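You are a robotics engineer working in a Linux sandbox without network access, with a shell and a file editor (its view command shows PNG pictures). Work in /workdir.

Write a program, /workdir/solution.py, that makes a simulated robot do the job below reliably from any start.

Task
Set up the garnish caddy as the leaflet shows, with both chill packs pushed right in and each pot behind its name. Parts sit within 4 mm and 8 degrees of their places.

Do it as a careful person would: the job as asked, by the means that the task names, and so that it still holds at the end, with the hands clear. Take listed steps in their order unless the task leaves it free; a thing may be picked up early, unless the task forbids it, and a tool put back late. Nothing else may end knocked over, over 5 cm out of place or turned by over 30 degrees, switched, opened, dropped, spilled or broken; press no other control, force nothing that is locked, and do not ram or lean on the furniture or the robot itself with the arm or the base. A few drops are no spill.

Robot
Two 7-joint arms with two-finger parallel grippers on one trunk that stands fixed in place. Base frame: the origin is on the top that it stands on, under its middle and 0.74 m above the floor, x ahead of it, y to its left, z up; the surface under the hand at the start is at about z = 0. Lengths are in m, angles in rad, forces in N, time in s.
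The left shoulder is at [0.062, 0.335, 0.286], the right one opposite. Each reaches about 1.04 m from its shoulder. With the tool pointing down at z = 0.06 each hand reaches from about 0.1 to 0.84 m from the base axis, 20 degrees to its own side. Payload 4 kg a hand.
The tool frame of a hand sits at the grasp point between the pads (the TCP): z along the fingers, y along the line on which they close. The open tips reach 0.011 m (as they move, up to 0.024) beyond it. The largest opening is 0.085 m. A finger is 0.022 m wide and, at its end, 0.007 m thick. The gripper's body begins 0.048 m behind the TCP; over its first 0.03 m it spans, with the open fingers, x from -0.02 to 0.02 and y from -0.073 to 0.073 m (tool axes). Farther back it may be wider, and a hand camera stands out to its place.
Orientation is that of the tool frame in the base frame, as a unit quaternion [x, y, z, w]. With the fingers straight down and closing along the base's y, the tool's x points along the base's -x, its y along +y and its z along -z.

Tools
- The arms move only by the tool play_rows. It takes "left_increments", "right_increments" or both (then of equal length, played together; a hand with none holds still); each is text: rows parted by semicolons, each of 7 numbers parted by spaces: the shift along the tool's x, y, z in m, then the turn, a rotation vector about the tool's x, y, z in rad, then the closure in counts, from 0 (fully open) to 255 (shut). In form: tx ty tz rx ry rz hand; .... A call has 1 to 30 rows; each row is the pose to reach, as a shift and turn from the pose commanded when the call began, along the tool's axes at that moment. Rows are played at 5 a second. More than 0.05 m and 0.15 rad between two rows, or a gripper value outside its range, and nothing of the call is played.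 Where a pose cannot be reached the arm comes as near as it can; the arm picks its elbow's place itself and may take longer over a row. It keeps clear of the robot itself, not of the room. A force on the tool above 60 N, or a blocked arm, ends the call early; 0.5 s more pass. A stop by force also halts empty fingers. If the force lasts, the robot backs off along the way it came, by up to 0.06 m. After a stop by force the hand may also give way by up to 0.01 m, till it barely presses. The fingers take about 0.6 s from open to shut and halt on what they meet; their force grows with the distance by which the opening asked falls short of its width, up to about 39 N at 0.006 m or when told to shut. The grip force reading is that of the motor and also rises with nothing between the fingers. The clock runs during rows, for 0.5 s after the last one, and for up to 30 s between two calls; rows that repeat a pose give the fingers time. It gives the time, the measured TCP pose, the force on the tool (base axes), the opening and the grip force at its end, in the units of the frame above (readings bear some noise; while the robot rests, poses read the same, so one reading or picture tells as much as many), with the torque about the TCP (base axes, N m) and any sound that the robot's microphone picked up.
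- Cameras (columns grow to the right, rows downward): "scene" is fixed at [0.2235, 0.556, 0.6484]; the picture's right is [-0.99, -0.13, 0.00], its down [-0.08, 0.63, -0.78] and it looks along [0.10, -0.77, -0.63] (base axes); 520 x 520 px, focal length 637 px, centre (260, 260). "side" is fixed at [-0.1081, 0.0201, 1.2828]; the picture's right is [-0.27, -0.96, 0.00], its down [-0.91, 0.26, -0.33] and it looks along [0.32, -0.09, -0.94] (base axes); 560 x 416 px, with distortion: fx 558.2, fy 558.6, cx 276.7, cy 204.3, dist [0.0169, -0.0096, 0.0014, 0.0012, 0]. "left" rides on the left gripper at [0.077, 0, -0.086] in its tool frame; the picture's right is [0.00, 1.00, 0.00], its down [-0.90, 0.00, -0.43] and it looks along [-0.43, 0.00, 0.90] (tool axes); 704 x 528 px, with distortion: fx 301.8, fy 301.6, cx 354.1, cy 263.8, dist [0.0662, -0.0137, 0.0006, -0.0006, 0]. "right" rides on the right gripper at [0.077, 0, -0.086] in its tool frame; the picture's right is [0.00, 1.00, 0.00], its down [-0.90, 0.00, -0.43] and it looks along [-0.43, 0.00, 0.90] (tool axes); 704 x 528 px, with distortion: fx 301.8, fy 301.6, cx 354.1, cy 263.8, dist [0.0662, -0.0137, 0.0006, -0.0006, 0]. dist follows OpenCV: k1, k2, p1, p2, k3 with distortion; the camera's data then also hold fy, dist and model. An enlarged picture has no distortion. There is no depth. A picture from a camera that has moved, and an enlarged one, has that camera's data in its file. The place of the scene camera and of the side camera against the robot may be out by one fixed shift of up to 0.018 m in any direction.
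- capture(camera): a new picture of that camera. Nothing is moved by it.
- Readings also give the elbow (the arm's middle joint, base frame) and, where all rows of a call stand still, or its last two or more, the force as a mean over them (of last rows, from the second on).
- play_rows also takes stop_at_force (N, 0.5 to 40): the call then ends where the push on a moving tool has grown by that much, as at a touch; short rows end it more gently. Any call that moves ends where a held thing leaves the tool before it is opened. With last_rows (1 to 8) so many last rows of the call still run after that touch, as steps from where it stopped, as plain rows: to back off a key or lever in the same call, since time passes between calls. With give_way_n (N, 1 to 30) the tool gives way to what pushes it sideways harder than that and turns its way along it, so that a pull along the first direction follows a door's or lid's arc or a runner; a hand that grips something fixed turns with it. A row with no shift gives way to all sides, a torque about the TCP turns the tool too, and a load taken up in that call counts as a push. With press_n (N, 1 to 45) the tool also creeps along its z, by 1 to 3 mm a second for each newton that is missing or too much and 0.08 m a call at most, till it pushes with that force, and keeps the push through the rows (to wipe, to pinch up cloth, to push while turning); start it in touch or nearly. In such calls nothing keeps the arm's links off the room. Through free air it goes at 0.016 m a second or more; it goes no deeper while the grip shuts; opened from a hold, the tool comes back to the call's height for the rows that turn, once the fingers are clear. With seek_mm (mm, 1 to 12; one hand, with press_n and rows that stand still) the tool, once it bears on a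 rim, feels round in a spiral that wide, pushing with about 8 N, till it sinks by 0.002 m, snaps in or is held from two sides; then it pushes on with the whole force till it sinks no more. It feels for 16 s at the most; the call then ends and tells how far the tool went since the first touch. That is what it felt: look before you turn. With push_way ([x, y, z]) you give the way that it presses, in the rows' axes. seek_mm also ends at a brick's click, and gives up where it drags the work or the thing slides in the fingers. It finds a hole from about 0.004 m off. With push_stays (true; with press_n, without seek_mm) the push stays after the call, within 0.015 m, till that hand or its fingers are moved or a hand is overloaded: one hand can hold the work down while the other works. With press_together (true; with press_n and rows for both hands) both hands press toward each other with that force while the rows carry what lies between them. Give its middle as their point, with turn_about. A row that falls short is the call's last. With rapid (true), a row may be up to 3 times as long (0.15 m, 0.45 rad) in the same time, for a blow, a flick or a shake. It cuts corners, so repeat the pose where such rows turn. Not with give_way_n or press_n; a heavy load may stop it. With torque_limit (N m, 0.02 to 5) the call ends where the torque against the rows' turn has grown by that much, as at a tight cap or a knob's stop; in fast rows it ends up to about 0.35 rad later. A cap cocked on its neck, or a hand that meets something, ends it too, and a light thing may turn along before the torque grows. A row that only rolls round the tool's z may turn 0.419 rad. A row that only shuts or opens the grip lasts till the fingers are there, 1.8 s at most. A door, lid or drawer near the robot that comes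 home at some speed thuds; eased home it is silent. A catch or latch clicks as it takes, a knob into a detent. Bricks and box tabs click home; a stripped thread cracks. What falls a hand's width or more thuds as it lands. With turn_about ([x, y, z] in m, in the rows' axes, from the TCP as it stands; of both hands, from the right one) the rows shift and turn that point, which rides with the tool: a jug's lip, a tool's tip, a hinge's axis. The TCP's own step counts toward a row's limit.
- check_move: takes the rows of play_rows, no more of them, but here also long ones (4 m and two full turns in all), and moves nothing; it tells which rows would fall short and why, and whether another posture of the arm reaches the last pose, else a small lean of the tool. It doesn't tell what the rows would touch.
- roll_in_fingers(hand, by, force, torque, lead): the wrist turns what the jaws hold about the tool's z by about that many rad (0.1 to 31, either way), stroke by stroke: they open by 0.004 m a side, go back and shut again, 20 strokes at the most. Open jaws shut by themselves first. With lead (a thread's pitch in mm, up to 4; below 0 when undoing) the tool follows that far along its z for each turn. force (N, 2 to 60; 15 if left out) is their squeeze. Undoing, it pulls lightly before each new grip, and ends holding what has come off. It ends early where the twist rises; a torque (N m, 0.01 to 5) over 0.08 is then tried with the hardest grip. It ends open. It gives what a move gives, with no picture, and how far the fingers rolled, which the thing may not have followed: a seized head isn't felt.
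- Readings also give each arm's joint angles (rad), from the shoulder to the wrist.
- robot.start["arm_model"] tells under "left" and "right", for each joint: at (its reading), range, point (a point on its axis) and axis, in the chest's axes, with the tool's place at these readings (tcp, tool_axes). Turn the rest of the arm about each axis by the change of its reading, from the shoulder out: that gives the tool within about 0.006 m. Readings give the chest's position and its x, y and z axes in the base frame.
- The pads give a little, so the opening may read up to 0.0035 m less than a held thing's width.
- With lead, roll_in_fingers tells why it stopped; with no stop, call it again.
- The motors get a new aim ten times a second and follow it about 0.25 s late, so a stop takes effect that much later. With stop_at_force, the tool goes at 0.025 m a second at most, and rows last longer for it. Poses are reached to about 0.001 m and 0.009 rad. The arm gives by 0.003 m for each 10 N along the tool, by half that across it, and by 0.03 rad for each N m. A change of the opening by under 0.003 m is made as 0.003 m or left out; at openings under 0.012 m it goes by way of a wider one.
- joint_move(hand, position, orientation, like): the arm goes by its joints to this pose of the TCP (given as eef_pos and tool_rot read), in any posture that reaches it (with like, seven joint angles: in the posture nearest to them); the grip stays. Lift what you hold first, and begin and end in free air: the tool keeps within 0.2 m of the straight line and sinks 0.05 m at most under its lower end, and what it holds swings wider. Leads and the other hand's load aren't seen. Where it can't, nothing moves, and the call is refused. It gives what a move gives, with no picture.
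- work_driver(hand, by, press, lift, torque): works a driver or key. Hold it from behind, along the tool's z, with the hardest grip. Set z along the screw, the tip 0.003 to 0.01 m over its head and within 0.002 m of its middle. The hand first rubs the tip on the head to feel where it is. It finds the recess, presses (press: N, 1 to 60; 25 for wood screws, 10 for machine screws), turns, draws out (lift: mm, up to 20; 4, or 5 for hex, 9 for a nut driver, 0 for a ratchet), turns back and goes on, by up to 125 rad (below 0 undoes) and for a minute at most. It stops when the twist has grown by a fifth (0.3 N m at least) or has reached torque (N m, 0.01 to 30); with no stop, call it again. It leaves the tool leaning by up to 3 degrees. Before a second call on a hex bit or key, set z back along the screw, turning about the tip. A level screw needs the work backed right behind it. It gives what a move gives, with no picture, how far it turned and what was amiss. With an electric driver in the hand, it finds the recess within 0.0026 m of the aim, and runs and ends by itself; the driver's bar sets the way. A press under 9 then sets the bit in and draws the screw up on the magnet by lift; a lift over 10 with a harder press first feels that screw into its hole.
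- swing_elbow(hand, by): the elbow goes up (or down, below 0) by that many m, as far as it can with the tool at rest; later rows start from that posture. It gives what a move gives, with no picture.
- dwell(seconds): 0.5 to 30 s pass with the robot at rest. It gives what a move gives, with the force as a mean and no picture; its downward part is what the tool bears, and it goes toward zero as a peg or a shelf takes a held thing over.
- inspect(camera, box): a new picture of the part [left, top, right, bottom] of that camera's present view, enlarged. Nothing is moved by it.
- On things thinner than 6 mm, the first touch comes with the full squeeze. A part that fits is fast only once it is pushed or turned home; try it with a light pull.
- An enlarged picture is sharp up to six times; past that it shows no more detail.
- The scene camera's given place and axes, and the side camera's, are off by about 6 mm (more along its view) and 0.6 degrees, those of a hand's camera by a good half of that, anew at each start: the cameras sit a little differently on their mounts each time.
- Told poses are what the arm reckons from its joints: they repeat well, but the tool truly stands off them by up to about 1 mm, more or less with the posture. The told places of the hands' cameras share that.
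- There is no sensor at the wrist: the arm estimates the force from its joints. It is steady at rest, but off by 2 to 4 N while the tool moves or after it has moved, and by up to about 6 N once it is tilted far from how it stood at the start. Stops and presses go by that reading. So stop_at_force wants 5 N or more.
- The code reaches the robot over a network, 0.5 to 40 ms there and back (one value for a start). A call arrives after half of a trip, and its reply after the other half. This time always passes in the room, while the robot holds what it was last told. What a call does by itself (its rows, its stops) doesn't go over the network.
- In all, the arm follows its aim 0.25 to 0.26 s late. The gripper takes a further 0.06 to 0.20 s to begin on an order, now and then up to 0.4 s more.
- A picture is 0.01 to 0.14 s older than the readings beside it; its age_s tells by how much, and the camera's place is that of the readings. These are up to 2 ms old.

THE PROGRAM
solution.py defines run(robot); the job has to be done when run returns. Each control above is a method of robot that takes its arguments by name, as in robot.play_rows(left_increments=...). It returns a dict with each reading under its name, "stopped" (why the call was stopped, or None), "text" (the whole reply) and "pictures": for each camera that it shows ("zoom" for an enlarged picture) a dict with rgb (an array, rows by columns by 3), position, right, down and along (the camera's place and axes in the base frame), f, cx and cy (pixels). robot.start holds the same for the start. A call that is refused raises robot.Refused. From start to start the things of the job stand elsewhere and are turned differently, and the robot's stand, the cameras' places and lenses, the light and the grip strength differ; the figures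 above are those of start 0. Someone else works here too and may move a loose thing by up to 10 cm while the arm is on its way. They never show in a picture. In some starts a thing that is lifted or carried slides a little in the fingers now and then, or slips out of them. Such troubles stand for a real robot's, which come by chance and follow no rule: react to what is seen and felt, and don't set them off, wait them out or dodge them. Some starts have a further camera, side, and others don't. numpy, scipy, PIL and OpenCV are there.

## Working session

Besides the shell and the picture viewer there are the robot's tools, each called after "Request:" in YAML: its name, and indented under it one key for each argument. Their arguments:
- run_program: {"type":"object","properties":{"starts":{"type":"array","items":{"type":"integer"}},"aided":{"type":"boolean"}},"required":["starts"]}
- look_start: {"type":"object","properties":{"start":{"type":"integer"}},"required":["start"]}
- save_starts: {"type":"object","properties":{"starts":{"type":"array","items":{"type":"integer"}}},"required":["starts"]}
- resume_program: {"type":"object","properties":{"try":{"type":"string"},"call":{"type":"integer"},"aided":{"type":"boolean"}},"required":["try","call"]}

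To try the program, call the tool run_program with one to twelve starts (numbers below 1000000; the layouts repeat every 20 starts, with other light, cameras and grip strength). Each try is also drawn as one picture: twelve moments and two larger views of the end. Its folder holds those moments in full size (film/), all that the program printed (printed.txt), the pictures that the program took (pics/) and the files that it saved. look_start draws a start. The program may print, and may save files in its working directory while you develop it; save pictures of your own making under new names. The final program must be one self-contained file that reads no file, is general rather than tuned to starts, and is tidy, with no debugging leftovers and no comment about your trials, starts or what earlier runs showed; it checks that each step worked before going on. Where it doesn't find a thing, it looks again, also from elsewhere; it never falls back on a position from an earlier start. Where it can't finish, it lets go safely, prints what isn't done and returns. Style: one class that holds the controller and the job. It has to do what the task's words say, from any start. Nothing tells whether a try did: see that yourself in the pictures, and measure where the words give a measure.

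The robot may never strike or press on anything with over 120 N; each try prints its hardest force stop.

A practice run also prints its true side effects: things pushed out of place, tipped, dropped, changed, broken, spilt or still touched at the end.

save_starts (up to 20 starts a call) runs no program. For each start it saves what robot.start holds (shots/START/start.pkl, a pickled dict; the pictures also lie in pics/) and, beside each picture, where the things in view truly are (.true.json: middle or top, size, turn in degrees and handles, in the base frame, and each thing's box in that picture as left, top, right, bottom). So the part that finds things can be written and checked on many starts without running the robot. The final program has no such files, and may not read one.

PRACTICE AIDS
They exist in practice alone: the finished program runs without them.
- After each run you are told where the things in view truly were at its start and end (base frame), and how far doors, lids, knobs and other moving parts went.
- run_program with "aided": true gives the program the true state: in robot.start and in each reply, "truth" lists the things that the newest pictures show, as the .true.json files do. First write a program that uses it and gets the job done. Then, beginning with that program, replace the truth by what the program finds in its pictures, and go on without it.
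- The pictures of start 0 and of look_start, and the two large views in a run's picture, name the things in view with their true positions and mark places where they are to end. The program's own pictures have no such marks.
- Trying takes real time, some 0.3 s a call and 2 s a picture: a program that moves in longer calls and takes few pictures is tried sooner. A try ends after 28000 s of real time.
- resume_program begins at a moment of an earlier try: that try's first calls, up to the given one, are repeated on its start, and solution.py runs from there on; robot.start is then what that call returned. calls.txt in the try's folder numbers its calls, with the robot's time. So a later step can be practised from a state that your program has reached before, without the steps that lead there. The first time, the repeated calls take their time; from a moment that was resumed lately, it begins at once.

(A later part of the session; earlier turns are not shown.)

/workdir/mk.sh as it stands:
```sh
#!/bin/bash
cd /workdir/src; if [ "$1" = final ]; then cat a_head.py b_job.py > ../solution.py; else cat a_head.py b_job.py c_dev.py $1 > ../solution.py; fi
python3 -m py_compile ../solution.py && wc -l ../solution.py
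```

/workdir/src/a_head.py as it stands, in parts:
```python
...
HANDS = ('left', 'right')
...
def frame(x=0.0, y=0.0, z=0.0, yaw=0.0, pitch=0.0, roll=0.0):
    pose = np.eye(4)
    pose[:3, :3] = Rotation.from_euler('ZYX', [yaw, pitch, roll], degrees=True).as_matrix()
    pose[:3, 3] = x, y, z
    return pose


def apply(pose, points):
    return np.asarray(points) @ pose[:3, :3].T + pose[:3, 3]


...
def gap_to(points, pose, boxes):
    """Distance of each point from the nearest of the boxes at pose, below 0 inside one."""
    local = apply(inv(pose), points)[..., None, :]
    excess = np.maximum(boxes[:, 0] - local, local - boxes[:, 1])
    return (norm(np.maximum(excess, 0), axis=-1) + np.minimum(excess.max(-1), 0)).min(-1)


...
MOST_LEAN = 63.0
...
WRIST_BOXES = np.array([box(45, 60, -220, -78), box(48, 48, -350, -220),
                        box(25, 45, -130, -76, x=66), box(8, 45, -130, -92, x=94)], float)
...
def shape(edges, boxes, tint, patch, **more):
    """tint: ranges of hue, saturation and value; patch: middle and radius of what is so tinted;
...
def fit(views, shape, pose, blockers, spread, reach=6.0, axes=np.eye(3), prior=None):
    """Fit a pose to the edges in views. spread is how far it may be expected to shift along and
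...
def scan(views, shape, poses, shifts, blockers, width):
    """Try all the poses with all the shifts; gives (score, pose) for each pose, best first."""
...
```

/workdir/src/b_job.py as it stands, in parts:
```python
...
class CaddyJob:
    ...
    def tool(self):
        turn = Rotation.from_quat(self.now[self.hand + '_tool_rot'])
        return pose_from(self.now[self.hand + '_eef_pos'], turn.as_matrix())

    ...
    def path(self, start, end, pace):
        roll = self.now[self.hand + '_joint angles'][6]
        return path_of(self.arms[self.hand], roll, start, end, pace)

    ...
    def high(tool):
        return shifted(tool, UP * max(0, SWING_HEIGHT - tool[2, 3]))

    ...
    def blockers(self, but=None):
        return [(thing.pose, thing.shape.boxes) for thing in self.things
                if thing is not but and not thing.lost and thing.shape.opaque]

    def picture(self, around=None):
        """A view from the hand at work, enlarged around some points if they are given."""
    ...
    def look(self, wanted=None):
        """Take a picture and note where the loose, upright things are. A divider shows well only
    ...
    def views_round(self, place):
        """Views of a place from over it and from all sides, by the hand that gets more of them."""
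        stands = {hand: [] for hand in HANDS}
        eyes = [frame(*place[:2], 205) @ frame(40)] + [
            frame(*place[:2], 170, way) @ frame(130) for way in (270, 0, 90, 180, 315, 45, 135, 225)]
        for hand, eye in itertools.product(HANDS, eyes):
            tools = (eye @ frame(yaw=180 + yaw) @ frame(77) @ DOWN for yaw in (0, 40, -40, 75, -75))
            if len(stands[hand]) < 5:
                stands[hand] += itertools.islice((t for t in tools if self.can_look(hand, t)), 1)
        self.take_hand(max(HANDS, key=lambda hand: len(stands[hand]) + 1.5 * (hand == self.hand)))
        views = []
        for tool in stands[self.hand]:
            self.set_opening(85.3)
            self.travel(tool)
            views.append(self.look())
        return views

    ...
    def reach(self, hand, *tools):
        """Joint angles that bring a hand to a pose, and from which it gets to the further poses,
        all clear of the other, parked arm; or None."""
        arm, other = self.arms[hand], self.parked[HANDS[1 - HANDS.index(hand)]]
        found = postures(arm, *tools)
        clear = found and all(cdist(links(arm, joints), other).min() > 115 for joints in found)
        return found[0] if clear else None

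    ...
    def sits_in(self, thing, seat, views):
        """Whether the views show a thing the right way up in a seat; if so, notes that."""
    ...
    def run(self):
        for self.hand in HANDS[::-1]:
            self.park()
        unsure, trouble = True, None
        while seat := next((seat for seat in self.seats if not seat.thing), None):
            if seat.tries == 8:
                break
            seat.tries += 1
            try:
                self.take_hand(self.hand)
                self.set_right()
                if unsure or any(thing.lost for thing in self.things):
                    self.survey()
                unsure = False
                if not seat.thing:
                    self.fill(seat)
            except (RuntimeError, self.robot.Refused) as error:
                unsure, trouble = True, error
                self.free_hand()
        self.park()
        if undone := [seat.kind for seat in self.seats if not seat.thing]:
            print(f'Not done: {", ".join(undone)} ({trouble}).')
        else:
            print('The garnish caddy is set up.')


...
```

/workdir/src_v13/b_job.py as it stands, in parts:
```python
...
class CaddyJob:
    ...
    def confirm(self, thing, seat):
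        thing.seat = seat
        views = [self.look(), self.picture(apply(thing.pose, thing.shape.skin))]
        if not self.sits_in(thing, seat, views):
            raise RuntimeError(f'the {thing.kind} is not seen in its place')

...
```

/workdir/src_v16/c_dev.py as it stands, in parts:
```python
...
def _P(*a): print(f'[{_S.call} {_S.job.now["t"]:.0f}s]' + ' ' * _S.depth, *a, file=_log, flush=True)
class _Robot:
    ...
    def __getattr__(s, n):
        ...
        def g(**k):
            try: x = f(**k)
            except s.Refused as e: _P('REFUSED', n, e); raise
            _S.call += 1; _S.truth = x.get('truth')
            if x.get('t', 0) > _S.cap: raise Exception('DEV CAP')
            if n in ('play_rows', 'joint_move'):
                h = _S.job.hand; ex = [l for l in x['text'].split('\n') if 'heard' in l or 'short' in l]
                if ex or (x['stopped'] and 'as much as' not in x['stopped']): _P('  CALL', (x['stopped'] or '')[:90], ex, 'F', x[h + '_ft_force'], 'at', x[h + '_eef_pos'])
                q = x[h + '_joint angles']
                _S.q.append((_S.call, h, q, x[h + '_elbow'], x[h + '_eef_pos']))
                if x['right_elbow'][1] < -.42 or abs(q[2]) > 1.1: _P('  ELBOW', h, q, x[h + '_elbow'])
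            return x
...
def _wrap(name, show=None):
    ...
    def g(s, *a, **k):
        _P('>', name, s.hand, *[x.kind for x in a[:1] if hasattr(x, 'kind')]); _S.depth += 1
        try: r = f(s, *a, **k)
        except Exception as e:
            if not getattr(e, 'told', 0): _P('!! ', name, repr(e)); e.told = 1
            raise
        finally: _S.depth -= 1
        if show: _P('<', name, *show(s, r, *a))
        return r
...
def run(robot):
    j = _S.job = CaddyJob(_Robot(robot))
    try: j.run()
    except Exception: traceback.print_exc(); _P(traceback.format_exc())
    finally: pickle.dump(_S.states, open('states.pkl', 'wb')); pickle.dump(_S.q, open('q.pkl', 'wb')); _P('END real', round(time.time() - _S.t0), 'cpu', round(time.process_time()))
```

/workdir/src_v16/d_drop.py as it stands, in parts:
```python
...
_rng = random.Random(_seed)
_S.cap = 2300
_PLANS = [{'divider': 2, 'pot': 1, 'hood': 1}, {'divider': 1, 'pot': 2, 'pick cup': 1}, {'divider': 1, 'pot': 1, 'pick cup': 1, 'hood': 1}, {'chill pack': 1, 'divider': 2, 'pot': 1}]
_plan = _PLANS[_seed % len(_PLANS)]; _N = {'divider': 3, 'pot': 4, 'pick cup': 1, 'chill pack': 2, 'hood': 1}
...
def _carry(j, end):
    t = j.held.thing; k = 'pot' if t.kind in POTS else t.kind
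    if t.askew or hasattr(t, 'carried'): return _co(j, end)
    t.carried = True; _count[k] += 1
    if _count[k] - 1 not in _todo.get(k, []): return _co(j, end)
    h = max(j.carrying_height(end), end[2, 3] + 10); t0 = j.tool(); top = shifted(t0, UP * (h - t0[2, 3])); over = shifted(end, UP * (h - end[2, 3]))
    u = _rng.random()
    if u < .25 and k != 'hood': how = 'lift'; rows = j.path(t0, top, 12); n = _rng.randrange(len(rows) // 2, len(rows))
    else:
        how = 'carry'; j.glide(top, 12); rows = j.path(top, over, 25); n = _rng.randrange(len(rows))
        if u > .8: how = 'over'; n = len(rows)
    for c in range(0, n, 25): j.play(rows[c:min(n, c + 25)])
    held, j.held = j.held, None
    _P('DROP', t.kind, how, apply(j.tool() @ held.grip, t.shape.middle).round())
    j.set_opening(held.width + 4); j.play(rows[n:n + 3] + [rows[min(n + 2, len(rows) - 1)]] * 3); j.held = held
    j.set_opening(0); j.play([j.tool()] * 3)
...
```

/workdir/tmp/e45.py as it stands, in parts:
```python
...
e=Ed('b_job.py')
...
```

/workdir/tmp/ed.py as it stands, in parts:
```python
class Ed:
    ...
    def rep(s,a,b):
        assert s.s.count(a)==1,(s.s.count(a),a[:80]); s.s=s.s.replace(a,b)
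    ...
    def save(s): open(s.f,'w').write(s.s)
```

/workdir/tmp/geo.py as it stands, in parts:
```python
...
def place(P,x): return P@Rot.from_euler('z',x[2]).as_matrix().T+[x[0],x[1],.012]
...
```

View /workdir/tmp/m.png

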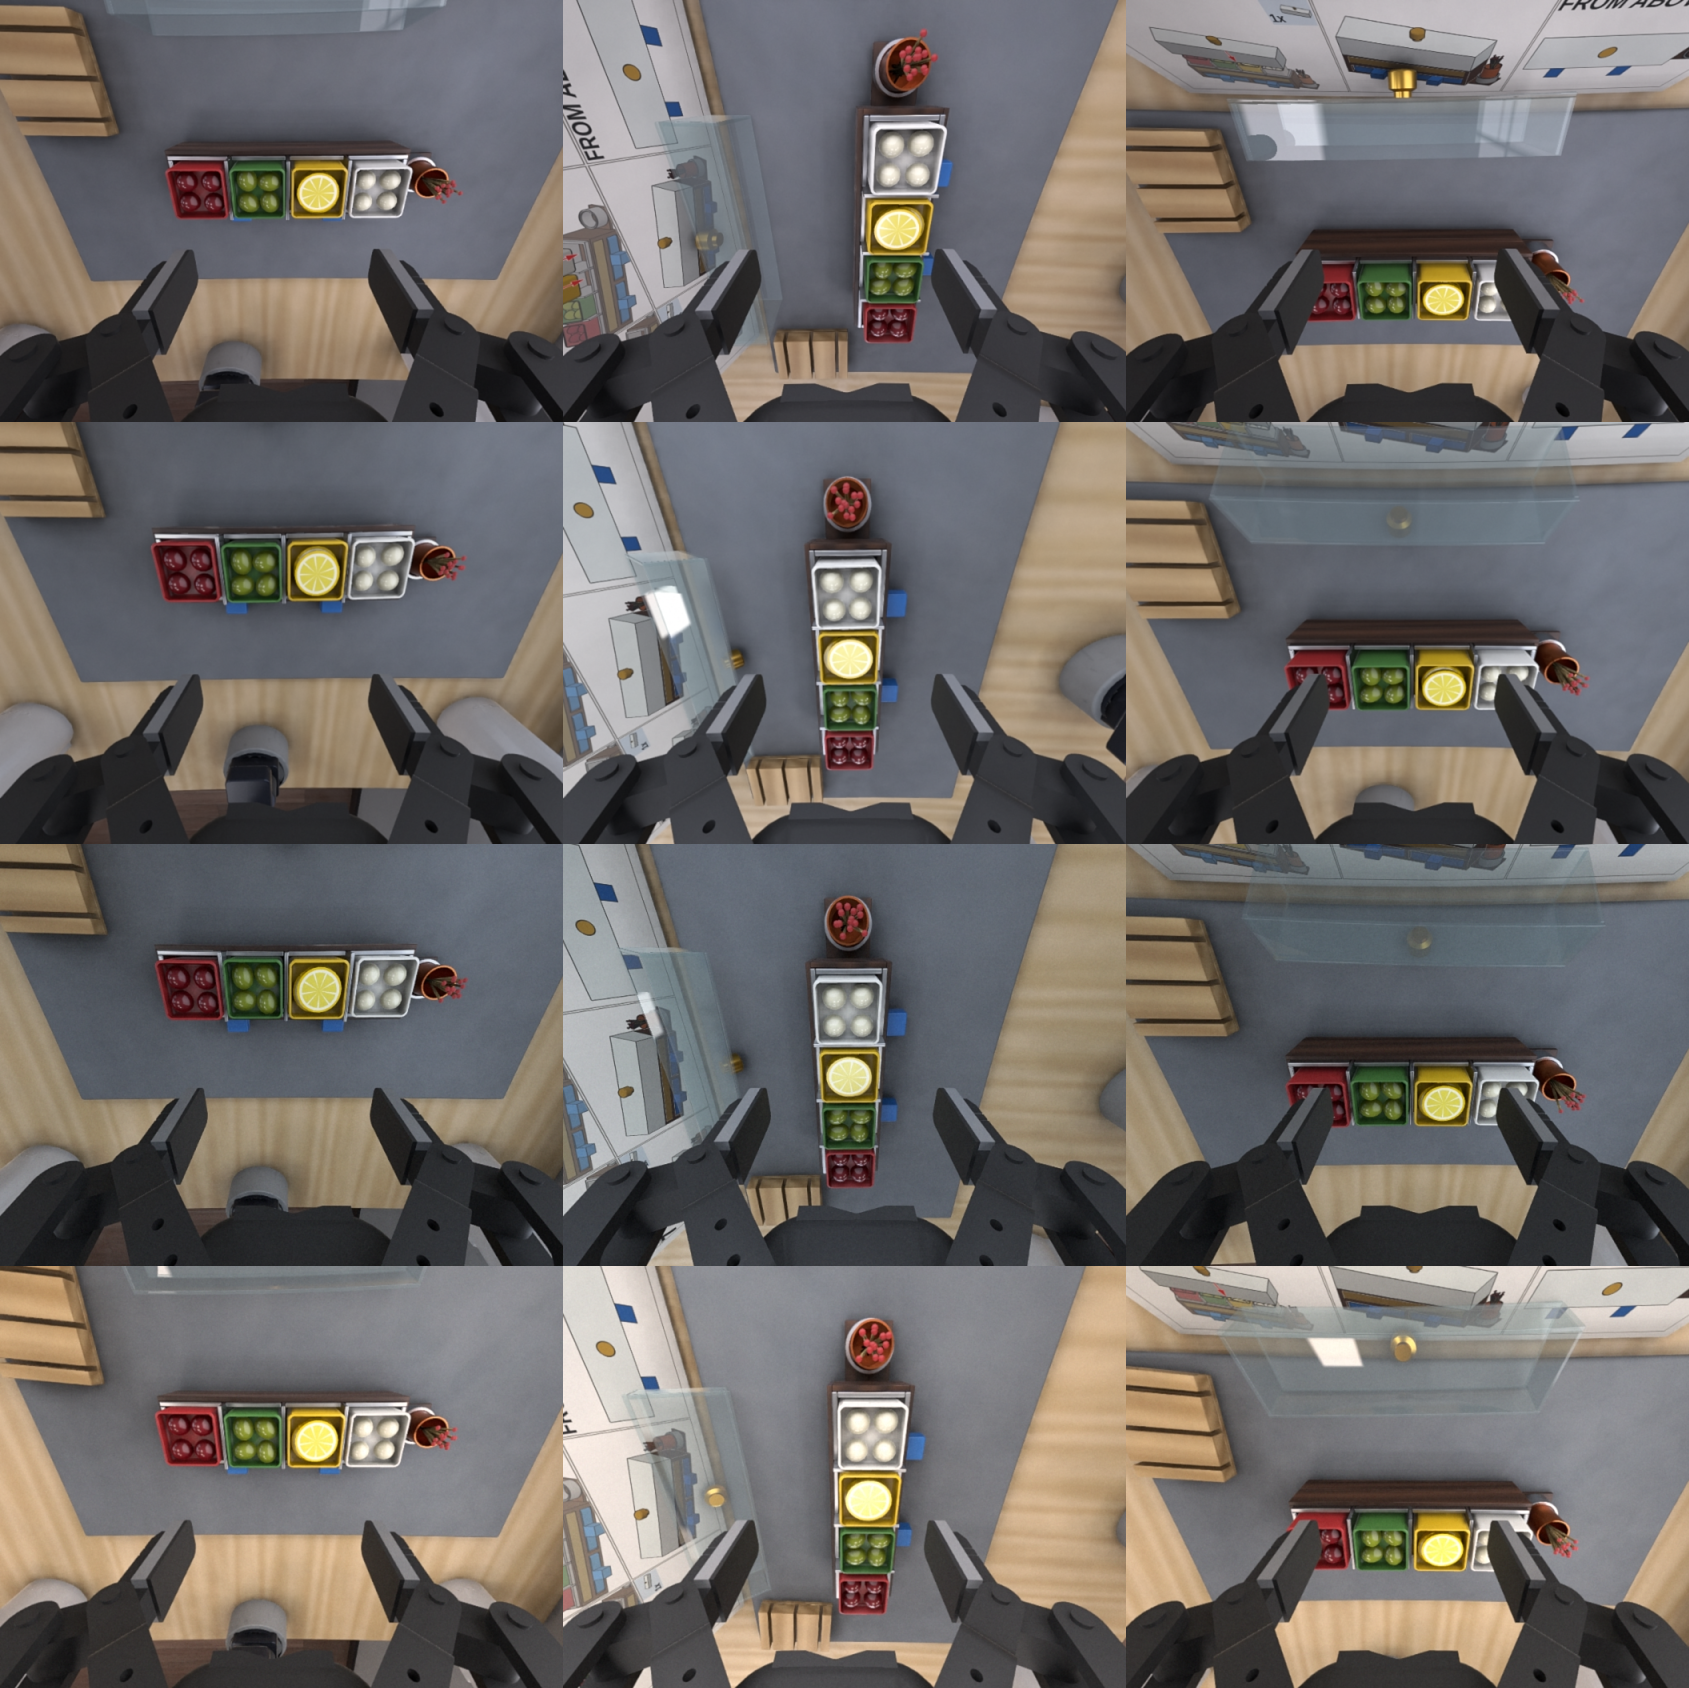

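```bash
cd /workdir && for d in runs/01[0-7]_start*; do [ -f $d/log.txt ] && awk -v d=${d#runs/} '/< pick|> pick|> move_out|check_grip|DROP|put_down/{prev=$0} /DROP/{drop=NR} /left the tool/{ if (NR-drop>2) {p=prev; gsub(/  */," ",p); l=$0; sub(/.*stopped in/,"",l); sub(/the held.*F/,"F",l); print d, substr(p,1,44) " | " l}}' $d/log.txt; done | cut -c1-170; ls -d runs/01[0-7]_start* | wc -l; grep -h "SLID" runs/01[0-7]_start*/log.txt | grep hood | cut -c1-150 | head -20
```

```text
010_start1  |  row 5 (left hand): the held thing left the tool; the commanded pose is now the measured one t 178.1
010_start1  |  row 5 (left hand): the held thing left the tool; the commanded pose is now the measured one']
013_start1 [55 101s] > put_down left |  row 5 (left hand): F [-0.3, -2.4, -0.5] at [0.3583, -0.2863, 0.0862]
013_start1 [756 1090s] < pick left grip [ 0.39 -0.22 47 |  row 6 (left hand): F [0.3, 0.9, -2.9] at [0.4121, 0.1743, 0.1168]
013_start12 [323 507s] < pick right grip [ 0.08 -0.18 52 |  row 1 (right hand): F [0.1, -0.4, -1.9] at [0.1987, -0.1062, 0.1567]
013_start3 [238 351s] < pick left grip [ 0.31 -0.13 53. |  row 8 (left hand): F [-0.5, 0.0, 0.1] at [0.2398, 0.1103, 0.1554]
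013_start8 [322 465s] < pick left grip [ -0. -0.08 52.0 |  row 6 (left hand): F [-0.3, 0.4, 0.3] at [0.2178, -0.185, 0.1319]
013_start9 [55 100s] > put_down left |  row 5 (left hand): F [1.4, -0.4, 0.2] at [0.306, -0.2019, 0.1056]
014_start16 [200 362s] < pick right grip [ -0.22 -0.11 5 |  row 5 (right hand): F [-0.1, -0.6, 1.3] at [0.2571, 0.2106, 0.1075]
014_start20 [71 149s] < pick left grip [ 0.8 0.3 47.79 9 |  row 6 (left hand): F [-1.8, 0.2, 0.8] at [0.45, 0.1259, 0.12]
015_start29 [535 1146s] < pick left grip [ 0.44 -0.41 52 |  row 8 (left hand): F [0.4, 0.2, -1.4] at [0.3353, 0.1957, 0.1439]
015_start29 [734 1600s] < pick right grip [ 0.02 -0.15 5 |  row 7 (right hand): F [-0.6, 0.2, -0.2] at [0.3011, 0.091, 0.1612]
015_start40 [654 1456s] > put_down left |  row 19 (left hand): F [-0.3, 0.8, 1.2] at [0.2428, -0.0868, 0.2049]
016_start100 [261 459s] < pick right grip [ -0.27 0.06 47 |  row 5 (right hand): F [0.2, 2.3, 1.4] at [0.4858, 0.1248, 0.1111]
016_start102 [73 179s] > put_down left |  row 6 (left hand): F [1.0, 0.1, -0.2] at [0.1888, -0.2793, 0.0903]
016_start103 [116 261s] > put_down right |  row 7 (right hand): F [2.3, 0.1, -1.1] at [0.3573, -0.2869, 0.1115]
016_start103 [194 399s] < pick right grip [ -0.05 0.04 48 |  row 5 (right hand): F [0.1, -0.1, -2.0] at [0.4158, 0.1742, 0.1185]
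016_start105 [306 518s] < pick right grip [ 0.2 -0.24 52. |  row 6 (right hand): F [0.0, 2.2, -0.7] at [0.284, 0.1004, 0.1603]
016_start109 [375 678s] check_grip pick cup [0.6, 0.62, 0 |  row 6 (right hand): F [-0.1, 0.5, -0.9] at [0.3605, -0.1842, 0.1104]
017_start201 [463 960s] > put_down right |  row 8 (right hand): F [-1.8, -0.3, 1.1] at [0.2467, -0.2397, 0.0776]
017_start201 [546 1193s] < pick left grip [ 0.01 -0.22 54 |  row 9 (left hand): F [-0.1, -0.4, 0.5] at [0.2859, -0.2602, 0.1624]
017_start203 [303 708s] > put_down right |  row 8 (right hand): F [-3.7, 0.4, -1.5] at [0.2035, -0.1148, 0.0737]
017_start203 [527 1181s] < pick left grip [ 0.15 -0.17 53 |  row 9 (left hand): F [-0.7, -1.7, -1.9] at [0.2401, 0.1113, 0.1625]
017_start205 [500 979s] < pick right grip [ 0.11 -0.01 53 |  row 9 (right hand): F [-0.7, -0.5, 0.7] at [0.3286, 0.1159, 0.1563]
017_start207 [445 868s] < pick right grip [ -0.19 0.04 53 |  row 7 (right hand): F [-1.0, 0.7, -3.3] at [0.3306, 0.1166, 0.1381]
017_start213 [56 121s] > put_down left |  row 6 (left hand): F [-0.2, -0.6, -0.8] at [0.2395, -0.2794, 0.0966]
017_start214 [330 616s] < pick left grip [ 0.04 -0.21 53. |  row 5 (left hand): F [0.4, 0.8, -0.2] at [0.2586, 0.0891, 0.1081]
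017_start214 [391 744s] < pick right grip [ -0.29 -0. 53. |  row 3 (right hand): F [1.8, -0.6, -0.4] at [0.2681, 0.1379, 0.1612]
017_start215 [369 744s] > put_down right | [371 746s]      CALL stopped (right hand): F [-0.1, -1.4, 0.6] at [0.1926, -0.1643, 0.1559]
56
```

```bash
cd /workdir && python3 - <<'E'
s=open('src/d_drop.py').read()
s=s.replace("""_PLANS = [{'divider': 2, 'pot': 1, 'hood': 1}, {'divider': 1, 'pot': 2, 'pick cup': 1}, {'divider': 1, 'pot': 1, 'pick cup': 1, 'hood': 1}, {'chill pack': 1, 'divider': 2, 'pot': 1}]""",
"""_PLANS = [{'divider': 2, 'pot': 1, 'hood': 1}, {'divider': 1, 'pot': 2, 'pick cup': 1}, {'divider': 1, 'pot': 1, 'pick cup': 1, 'hood': 1}, {'chill pack': 1, 'divider': 1, 'pot': 2}]""")
s=s.replace("if u < .25 and k != 'hood': how = 'lift'; rows = j.path(t0, top, 12); n = _rng.randrange(len(rows) // 2, len(rows))","if u < .7 or k == 'hood': how = 'lift'; rows = j.path(t0, top, 12); n = _rng.randrange(len(rows) // 2, len(rows))")
s=s.replace("if u > .8: how = 'over'","if u > .93: how = 'over'")
open('src/d_drop.py','w').write(s)
E
cd tmp; (python3 fake.py 5 0.1 0.15 0 1 2 3 4 5 6 7 8 9 > f1.txt 2>&1 &) ; timeout 550 python3 fake.py 5 0.1 0.15 10 11 12 13 14 15 16 17 18 19 > f2.txt 2>&1; sleep 20; cat f1.txt f2.txt | grep -v -E "^ +(move|drop|moved)" | cut -c1-160
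```

```text
== 0 The garnish caddy is set up. calls 197 pics 121 cpu 11
== 1 The garnish caddy is set up. calls 164 pics 106 cpu 9
== 2 The garnish caddy is set up. calls 168 pics 106 cpu 10
== 3 The garnish caddy is set up. calls 206 pics 121 cpu 10
== 4 The garnish caddy is set up. calls 292 pics 156 cpu 19
     HIT floor [381.  56.  26. 103.   0. 180.]
     HIT floor [191. -65.  29.   0.  30. 180.]
== 5 The garnish caddy is set up. calls 355 pics 186 cpu 25
== 6 The garnish caddy is set up. calls 188 pics 116 cpu 8
== 7 The garnish caddy is set up. calls 185 pics 116 cpu 8
== 8 The garnish caddy is set up. calls 215 pics 126 cpu 14
== 9 The garnish caddy is set up. calls 166 pics 106 cpu 8
== 10 The garnish caddy is set up. calls 258 pics 141 cpu 11
     HIT floor [ 258.  -72.   29. -108.   30. -180.]
== 11 The garnish caddy is set up. calls 195 pics 121 cpu 11
== 12 The garnish caddy is set up. calls 177 pics 111 cpu 8
== 13 The garnish caddy is set up. calls 163 pics 106 cpu 10
== 14 The garnish caddy is set up. calls 204 pics 121 cpu 9
== 15 The garnish caddy is set up. calls 299 pics 166 cpu 22
== 16 The garnish caddy is set up. calls 154 pics 101 cpu 5
== 17 The garnish caddy is set up. calls 463 pics 226 cpu 44
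     HIT floor [401. 106.  26.  93.   0. 180.]
== 18 The garnish caddy is set up. calls 166 pics 106 cpu 9
== 19 The garnish caddy is set up. calls 153 pics 101 cpu 5
```

```bash
cd /workdir && ./mk.sh final && awk 'length>100{print FILENAME":"FNR": "$0}' src/a_head.py src/b_job.py; python3 -m pyflakes solution.py 2>&1 | head; grep -n '#' solution.py | grep -v -- '-----' 
```

```text
1870 ../solution.py
src/a_head.py:666:             starts += [start for _, start in scan(views[:1], shape, poses, shifts, blockers, 1.2)[:2]]
src/a_head.py:671:         doubt = 0.02 * (norm(shift[:2]) + max(0, shift[2])) + 0.003 * norm(shift) + 0.01 * norm(turn)
src/b_job.py:14: NUDGES = [(0, 0), (0, 0.6), (0, -0.6), (0, 1.2), (0, -1.2), (0.8, 0), (-0.8, 0), (1.6, 0), (-1.6, 0)]
src/b_job.py:282:             frame(*place[:2], 170, way) @ frame(130) for way in (270, 0, 90, 180, 315, 45, 135, 225)]
src/b_job.py:461:                     gaps.append(gap_to(apply(other.pose, other.shape.skin), tool, WRIST_BOXES).min())
src/b_job.py:533:         if lean < MOST_LEAN and abs(tool[2, 1]) < 0.3 and drop <= (9 if abs(rest[2, 2]) < 0.5 else 0.1):
src/b_job.py:564:                     options += [(cost + 40 * (hand != self.hand), hand, hold, index) for hand in HANDS]
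src/b_job.py:575:                 if self.reach(hand, hold.tool, ready, self.high(ready), self.high(hold.tool)) is None:
src/b_job.py:664:         thing.pose = fit(views, look, thing.pose, self.blockers(thing), spread, 2, tool[:3, :3]).pose
src/b_job.py:839:         if not (self.sits_in(thing, seat, [self.look(), self.picture(apply(thing.pose, thing.shape.skin))])
python3.13: No module named pyflakes
321:# An edge sample holds six vectors: its place; the edge's direction; the normals of the two faces
322:# that meet there; the mix of R, G and B that drops by about 1 across it; and three traits: that
323:# it shows whenever its first face does (else only in the outline), the radius by which it is
324:# rounded off, and that it mirrors things and so may be any change of colour.
508:# A view holds a picture, balanced so that the board reads (100, 100, 100), with its camera.
```

```bash
cd /workdir/tmp && cat > e51.py <<'E'
from ed import Ed
a=Ed('a_head.py')
a.rep('''            starts += [start for _, start in scan(views[:1], shape, poses, shifts, blockers, 1.2)[:2]]
''','''            rough = scan(views[:1], shape, poses, shifts, blockers, 1.2)
            starts += [start for _, start in rough[:2]]
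''')
a.rep('''        doubt = 0.02 * (norm(shift[:2]) + max(0, shift[2])) + 0.003 * norm(shift) + 0.01 * norm(turn)
''','''        doubt = (0.02 * (norm(shift[:2]) + max(0, shift[2])) + 0.003 * norm(shift)
                 + 0.01 * norm(turn))
''')
a.save()
b=Ed('b_job.py')
b.rep('''NUDGES = [(0, 0), (0, 0.6), (0, -0.6), (0, 1.2), (0, -1.2), (0.8, 0), (-0.8, 0), (1.6, 0), (-1.6, 0)]
''','''NUDGES = [(0, y) for y in (0, 0.6, -0.6, 1.2, -1.2)] + [(x, 0) for x in (0.8, -0.8, 1.6, -1.6)]
''')
b.rep('''        eyes = [frame(*place[:2], 205) @ frame(40)] + [
            frame(*place[:2], 170, way) @ frame(130) for way in (270, 0, 90, 180, 315, 45, 135, 225)]
''','''        eyes = [frame(*place[:2], 205) @ frame(40)]
        eyes += [frame(*place[:2], 170, way) @ frame(130)
                 for way in (270, 0, 90, 180, 315, 45, 135, 225)]
''')
b.rep('''                    gaps.append(gap_to(apply(other.pose, other.shape.skin), tool, WRIST_BOXES).min())
''','''                    surface = apply(other.pose, other.shape.skin)
                    gaps.append(gap_to(surface, tool, WRIST_BOXES).min())
''')
b.rep('''        if lean < MOST_LEAN and abs(tool[2, 1]) < 0.3 and drop <= (9 if abs(rest[2, 2]) < 0.5 else 0.1):
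''','''        most_drop = 9 if abs(rest[2, 2]) < 0.5 else 0.1
        if lean < MOST_LEAN and abs(tool[2, 1]) < 0.3 and drop <= most_drop:
''')
b.rep('''                    options += [(cost + 40 * (hand != self.hand), hand, hold, index) for hand in HANDS]
''','''                    options += [(cost + 40 * (hand != self.hand), hand, hold, index)
                                for hand in HANDS]
''')
b.rep('''                if self.reach(hand, hold.tool, ready, self.high(ready), self.high(hold.tool)) is None:
''','''                stops = hold.tool, ready, self.high(ready), self.high(hold.tool)
                if self.reach(hand, *stops) is None:
''')
b.rep('''        thing.pose = fit(views, look, thing.pose, self.blockers(thing), spread, 2, tool[:3, :3]).pose
        thing.holder = None
''','''        found = fit(views, look, thing.pose, self.blockers(thing), spread, 2, tool[:3, :3])
        thing.pose, thing.holder = found.pose, None
''')
b.rep('''        if not (self.sits_in(thing, seat, [self.look(), self.picture(apply(thing.pose, thing.shape.skin))])
''','''        views = [self.look(), self.picture(apply(thing.pose, thing.shape.skin))]
        if not (self.sits_in(thing, seat, views)
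''')
b.rep('''            except (RuntimeError, self.robot.Refused) as error:
''','''            except Exception as error:
''')
b.save()
c=Ed('c_dev.py')
c.rep("raise Exception('DEV CAP')","raise KeyboardInterrupt('DEV CAP')")
c.rep("except Exception: traceback.print_exc(); _P(traceback.format_exc())","except BaseException: traceback.print_exc(); _P(traceback.format_exc())")
c.rep("if not getattr(e, 'told', 0): _P('!! ', name, repr(e)); e.told = 1","if not getattr(e, 'told', 0): _P('!! ', name, repr(e), '' if isinstance(e, RuntimeError) else 'BUG ' + traceback.format_exc()); e.told = 1")
c.save()
E
python3 e51.py && cd .. && awk 'length>100{print FILENAME":"FNR": "$0}' src/a_head.py src/b_job.py; ./mk.sh d_drop.py; cd tmp; python3 fake.py 6 0.1 0.15 0 1 2 | cut -c1-150
```

```text
2008 ../solution.py
== 0 The garnish caddy is set up. calls 177 pics 111 cpu 10
     move pick cup left 29.3 lean 0>0 to tilt 0
     move olive pot left 48 lean 0>0 to tilt 0
     moved pick cup
== 1 The garnish caddy is set up. calls 365 pics 196 cpu 26
     move pick cup left 29.3 lean 0>0 to tilt 0
     drop chill pack [ 244. -330.   12.  -74.    0.    0.]
     moved cherry pot
     moved lemon pot
     drop lemon pot [252. 140.  36.  -1.  -0. -90.]
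     move lemon pot right 48 lean 0>0 to tilt 90
     move lemon pot left 48 lean 30>60 to tilt 0
     drop lemon pot [233. 220.  36. 143. -90.   0.]
     move lemon pot right 48 lean 30>60 to tilt 0
     drop lemon pot [294. 188.  36. 141.  90.   0.]
     move lemon pot right 48 lean 0>0 to tilt 90
     move lemon pot right 48 lean 30>60 to tilt 0
     moved hood
     moved hood
== 2 The garnish caddy is set up. calls 186 pics 116 cpu 8
     move pick cup left 29.3 lean 0>0 to tilt 0
     moved cherry pot
     drop chill pack [ 248. -228.   12.  -87.    0.    0.]
     moved hood
     moved lemon pot
```

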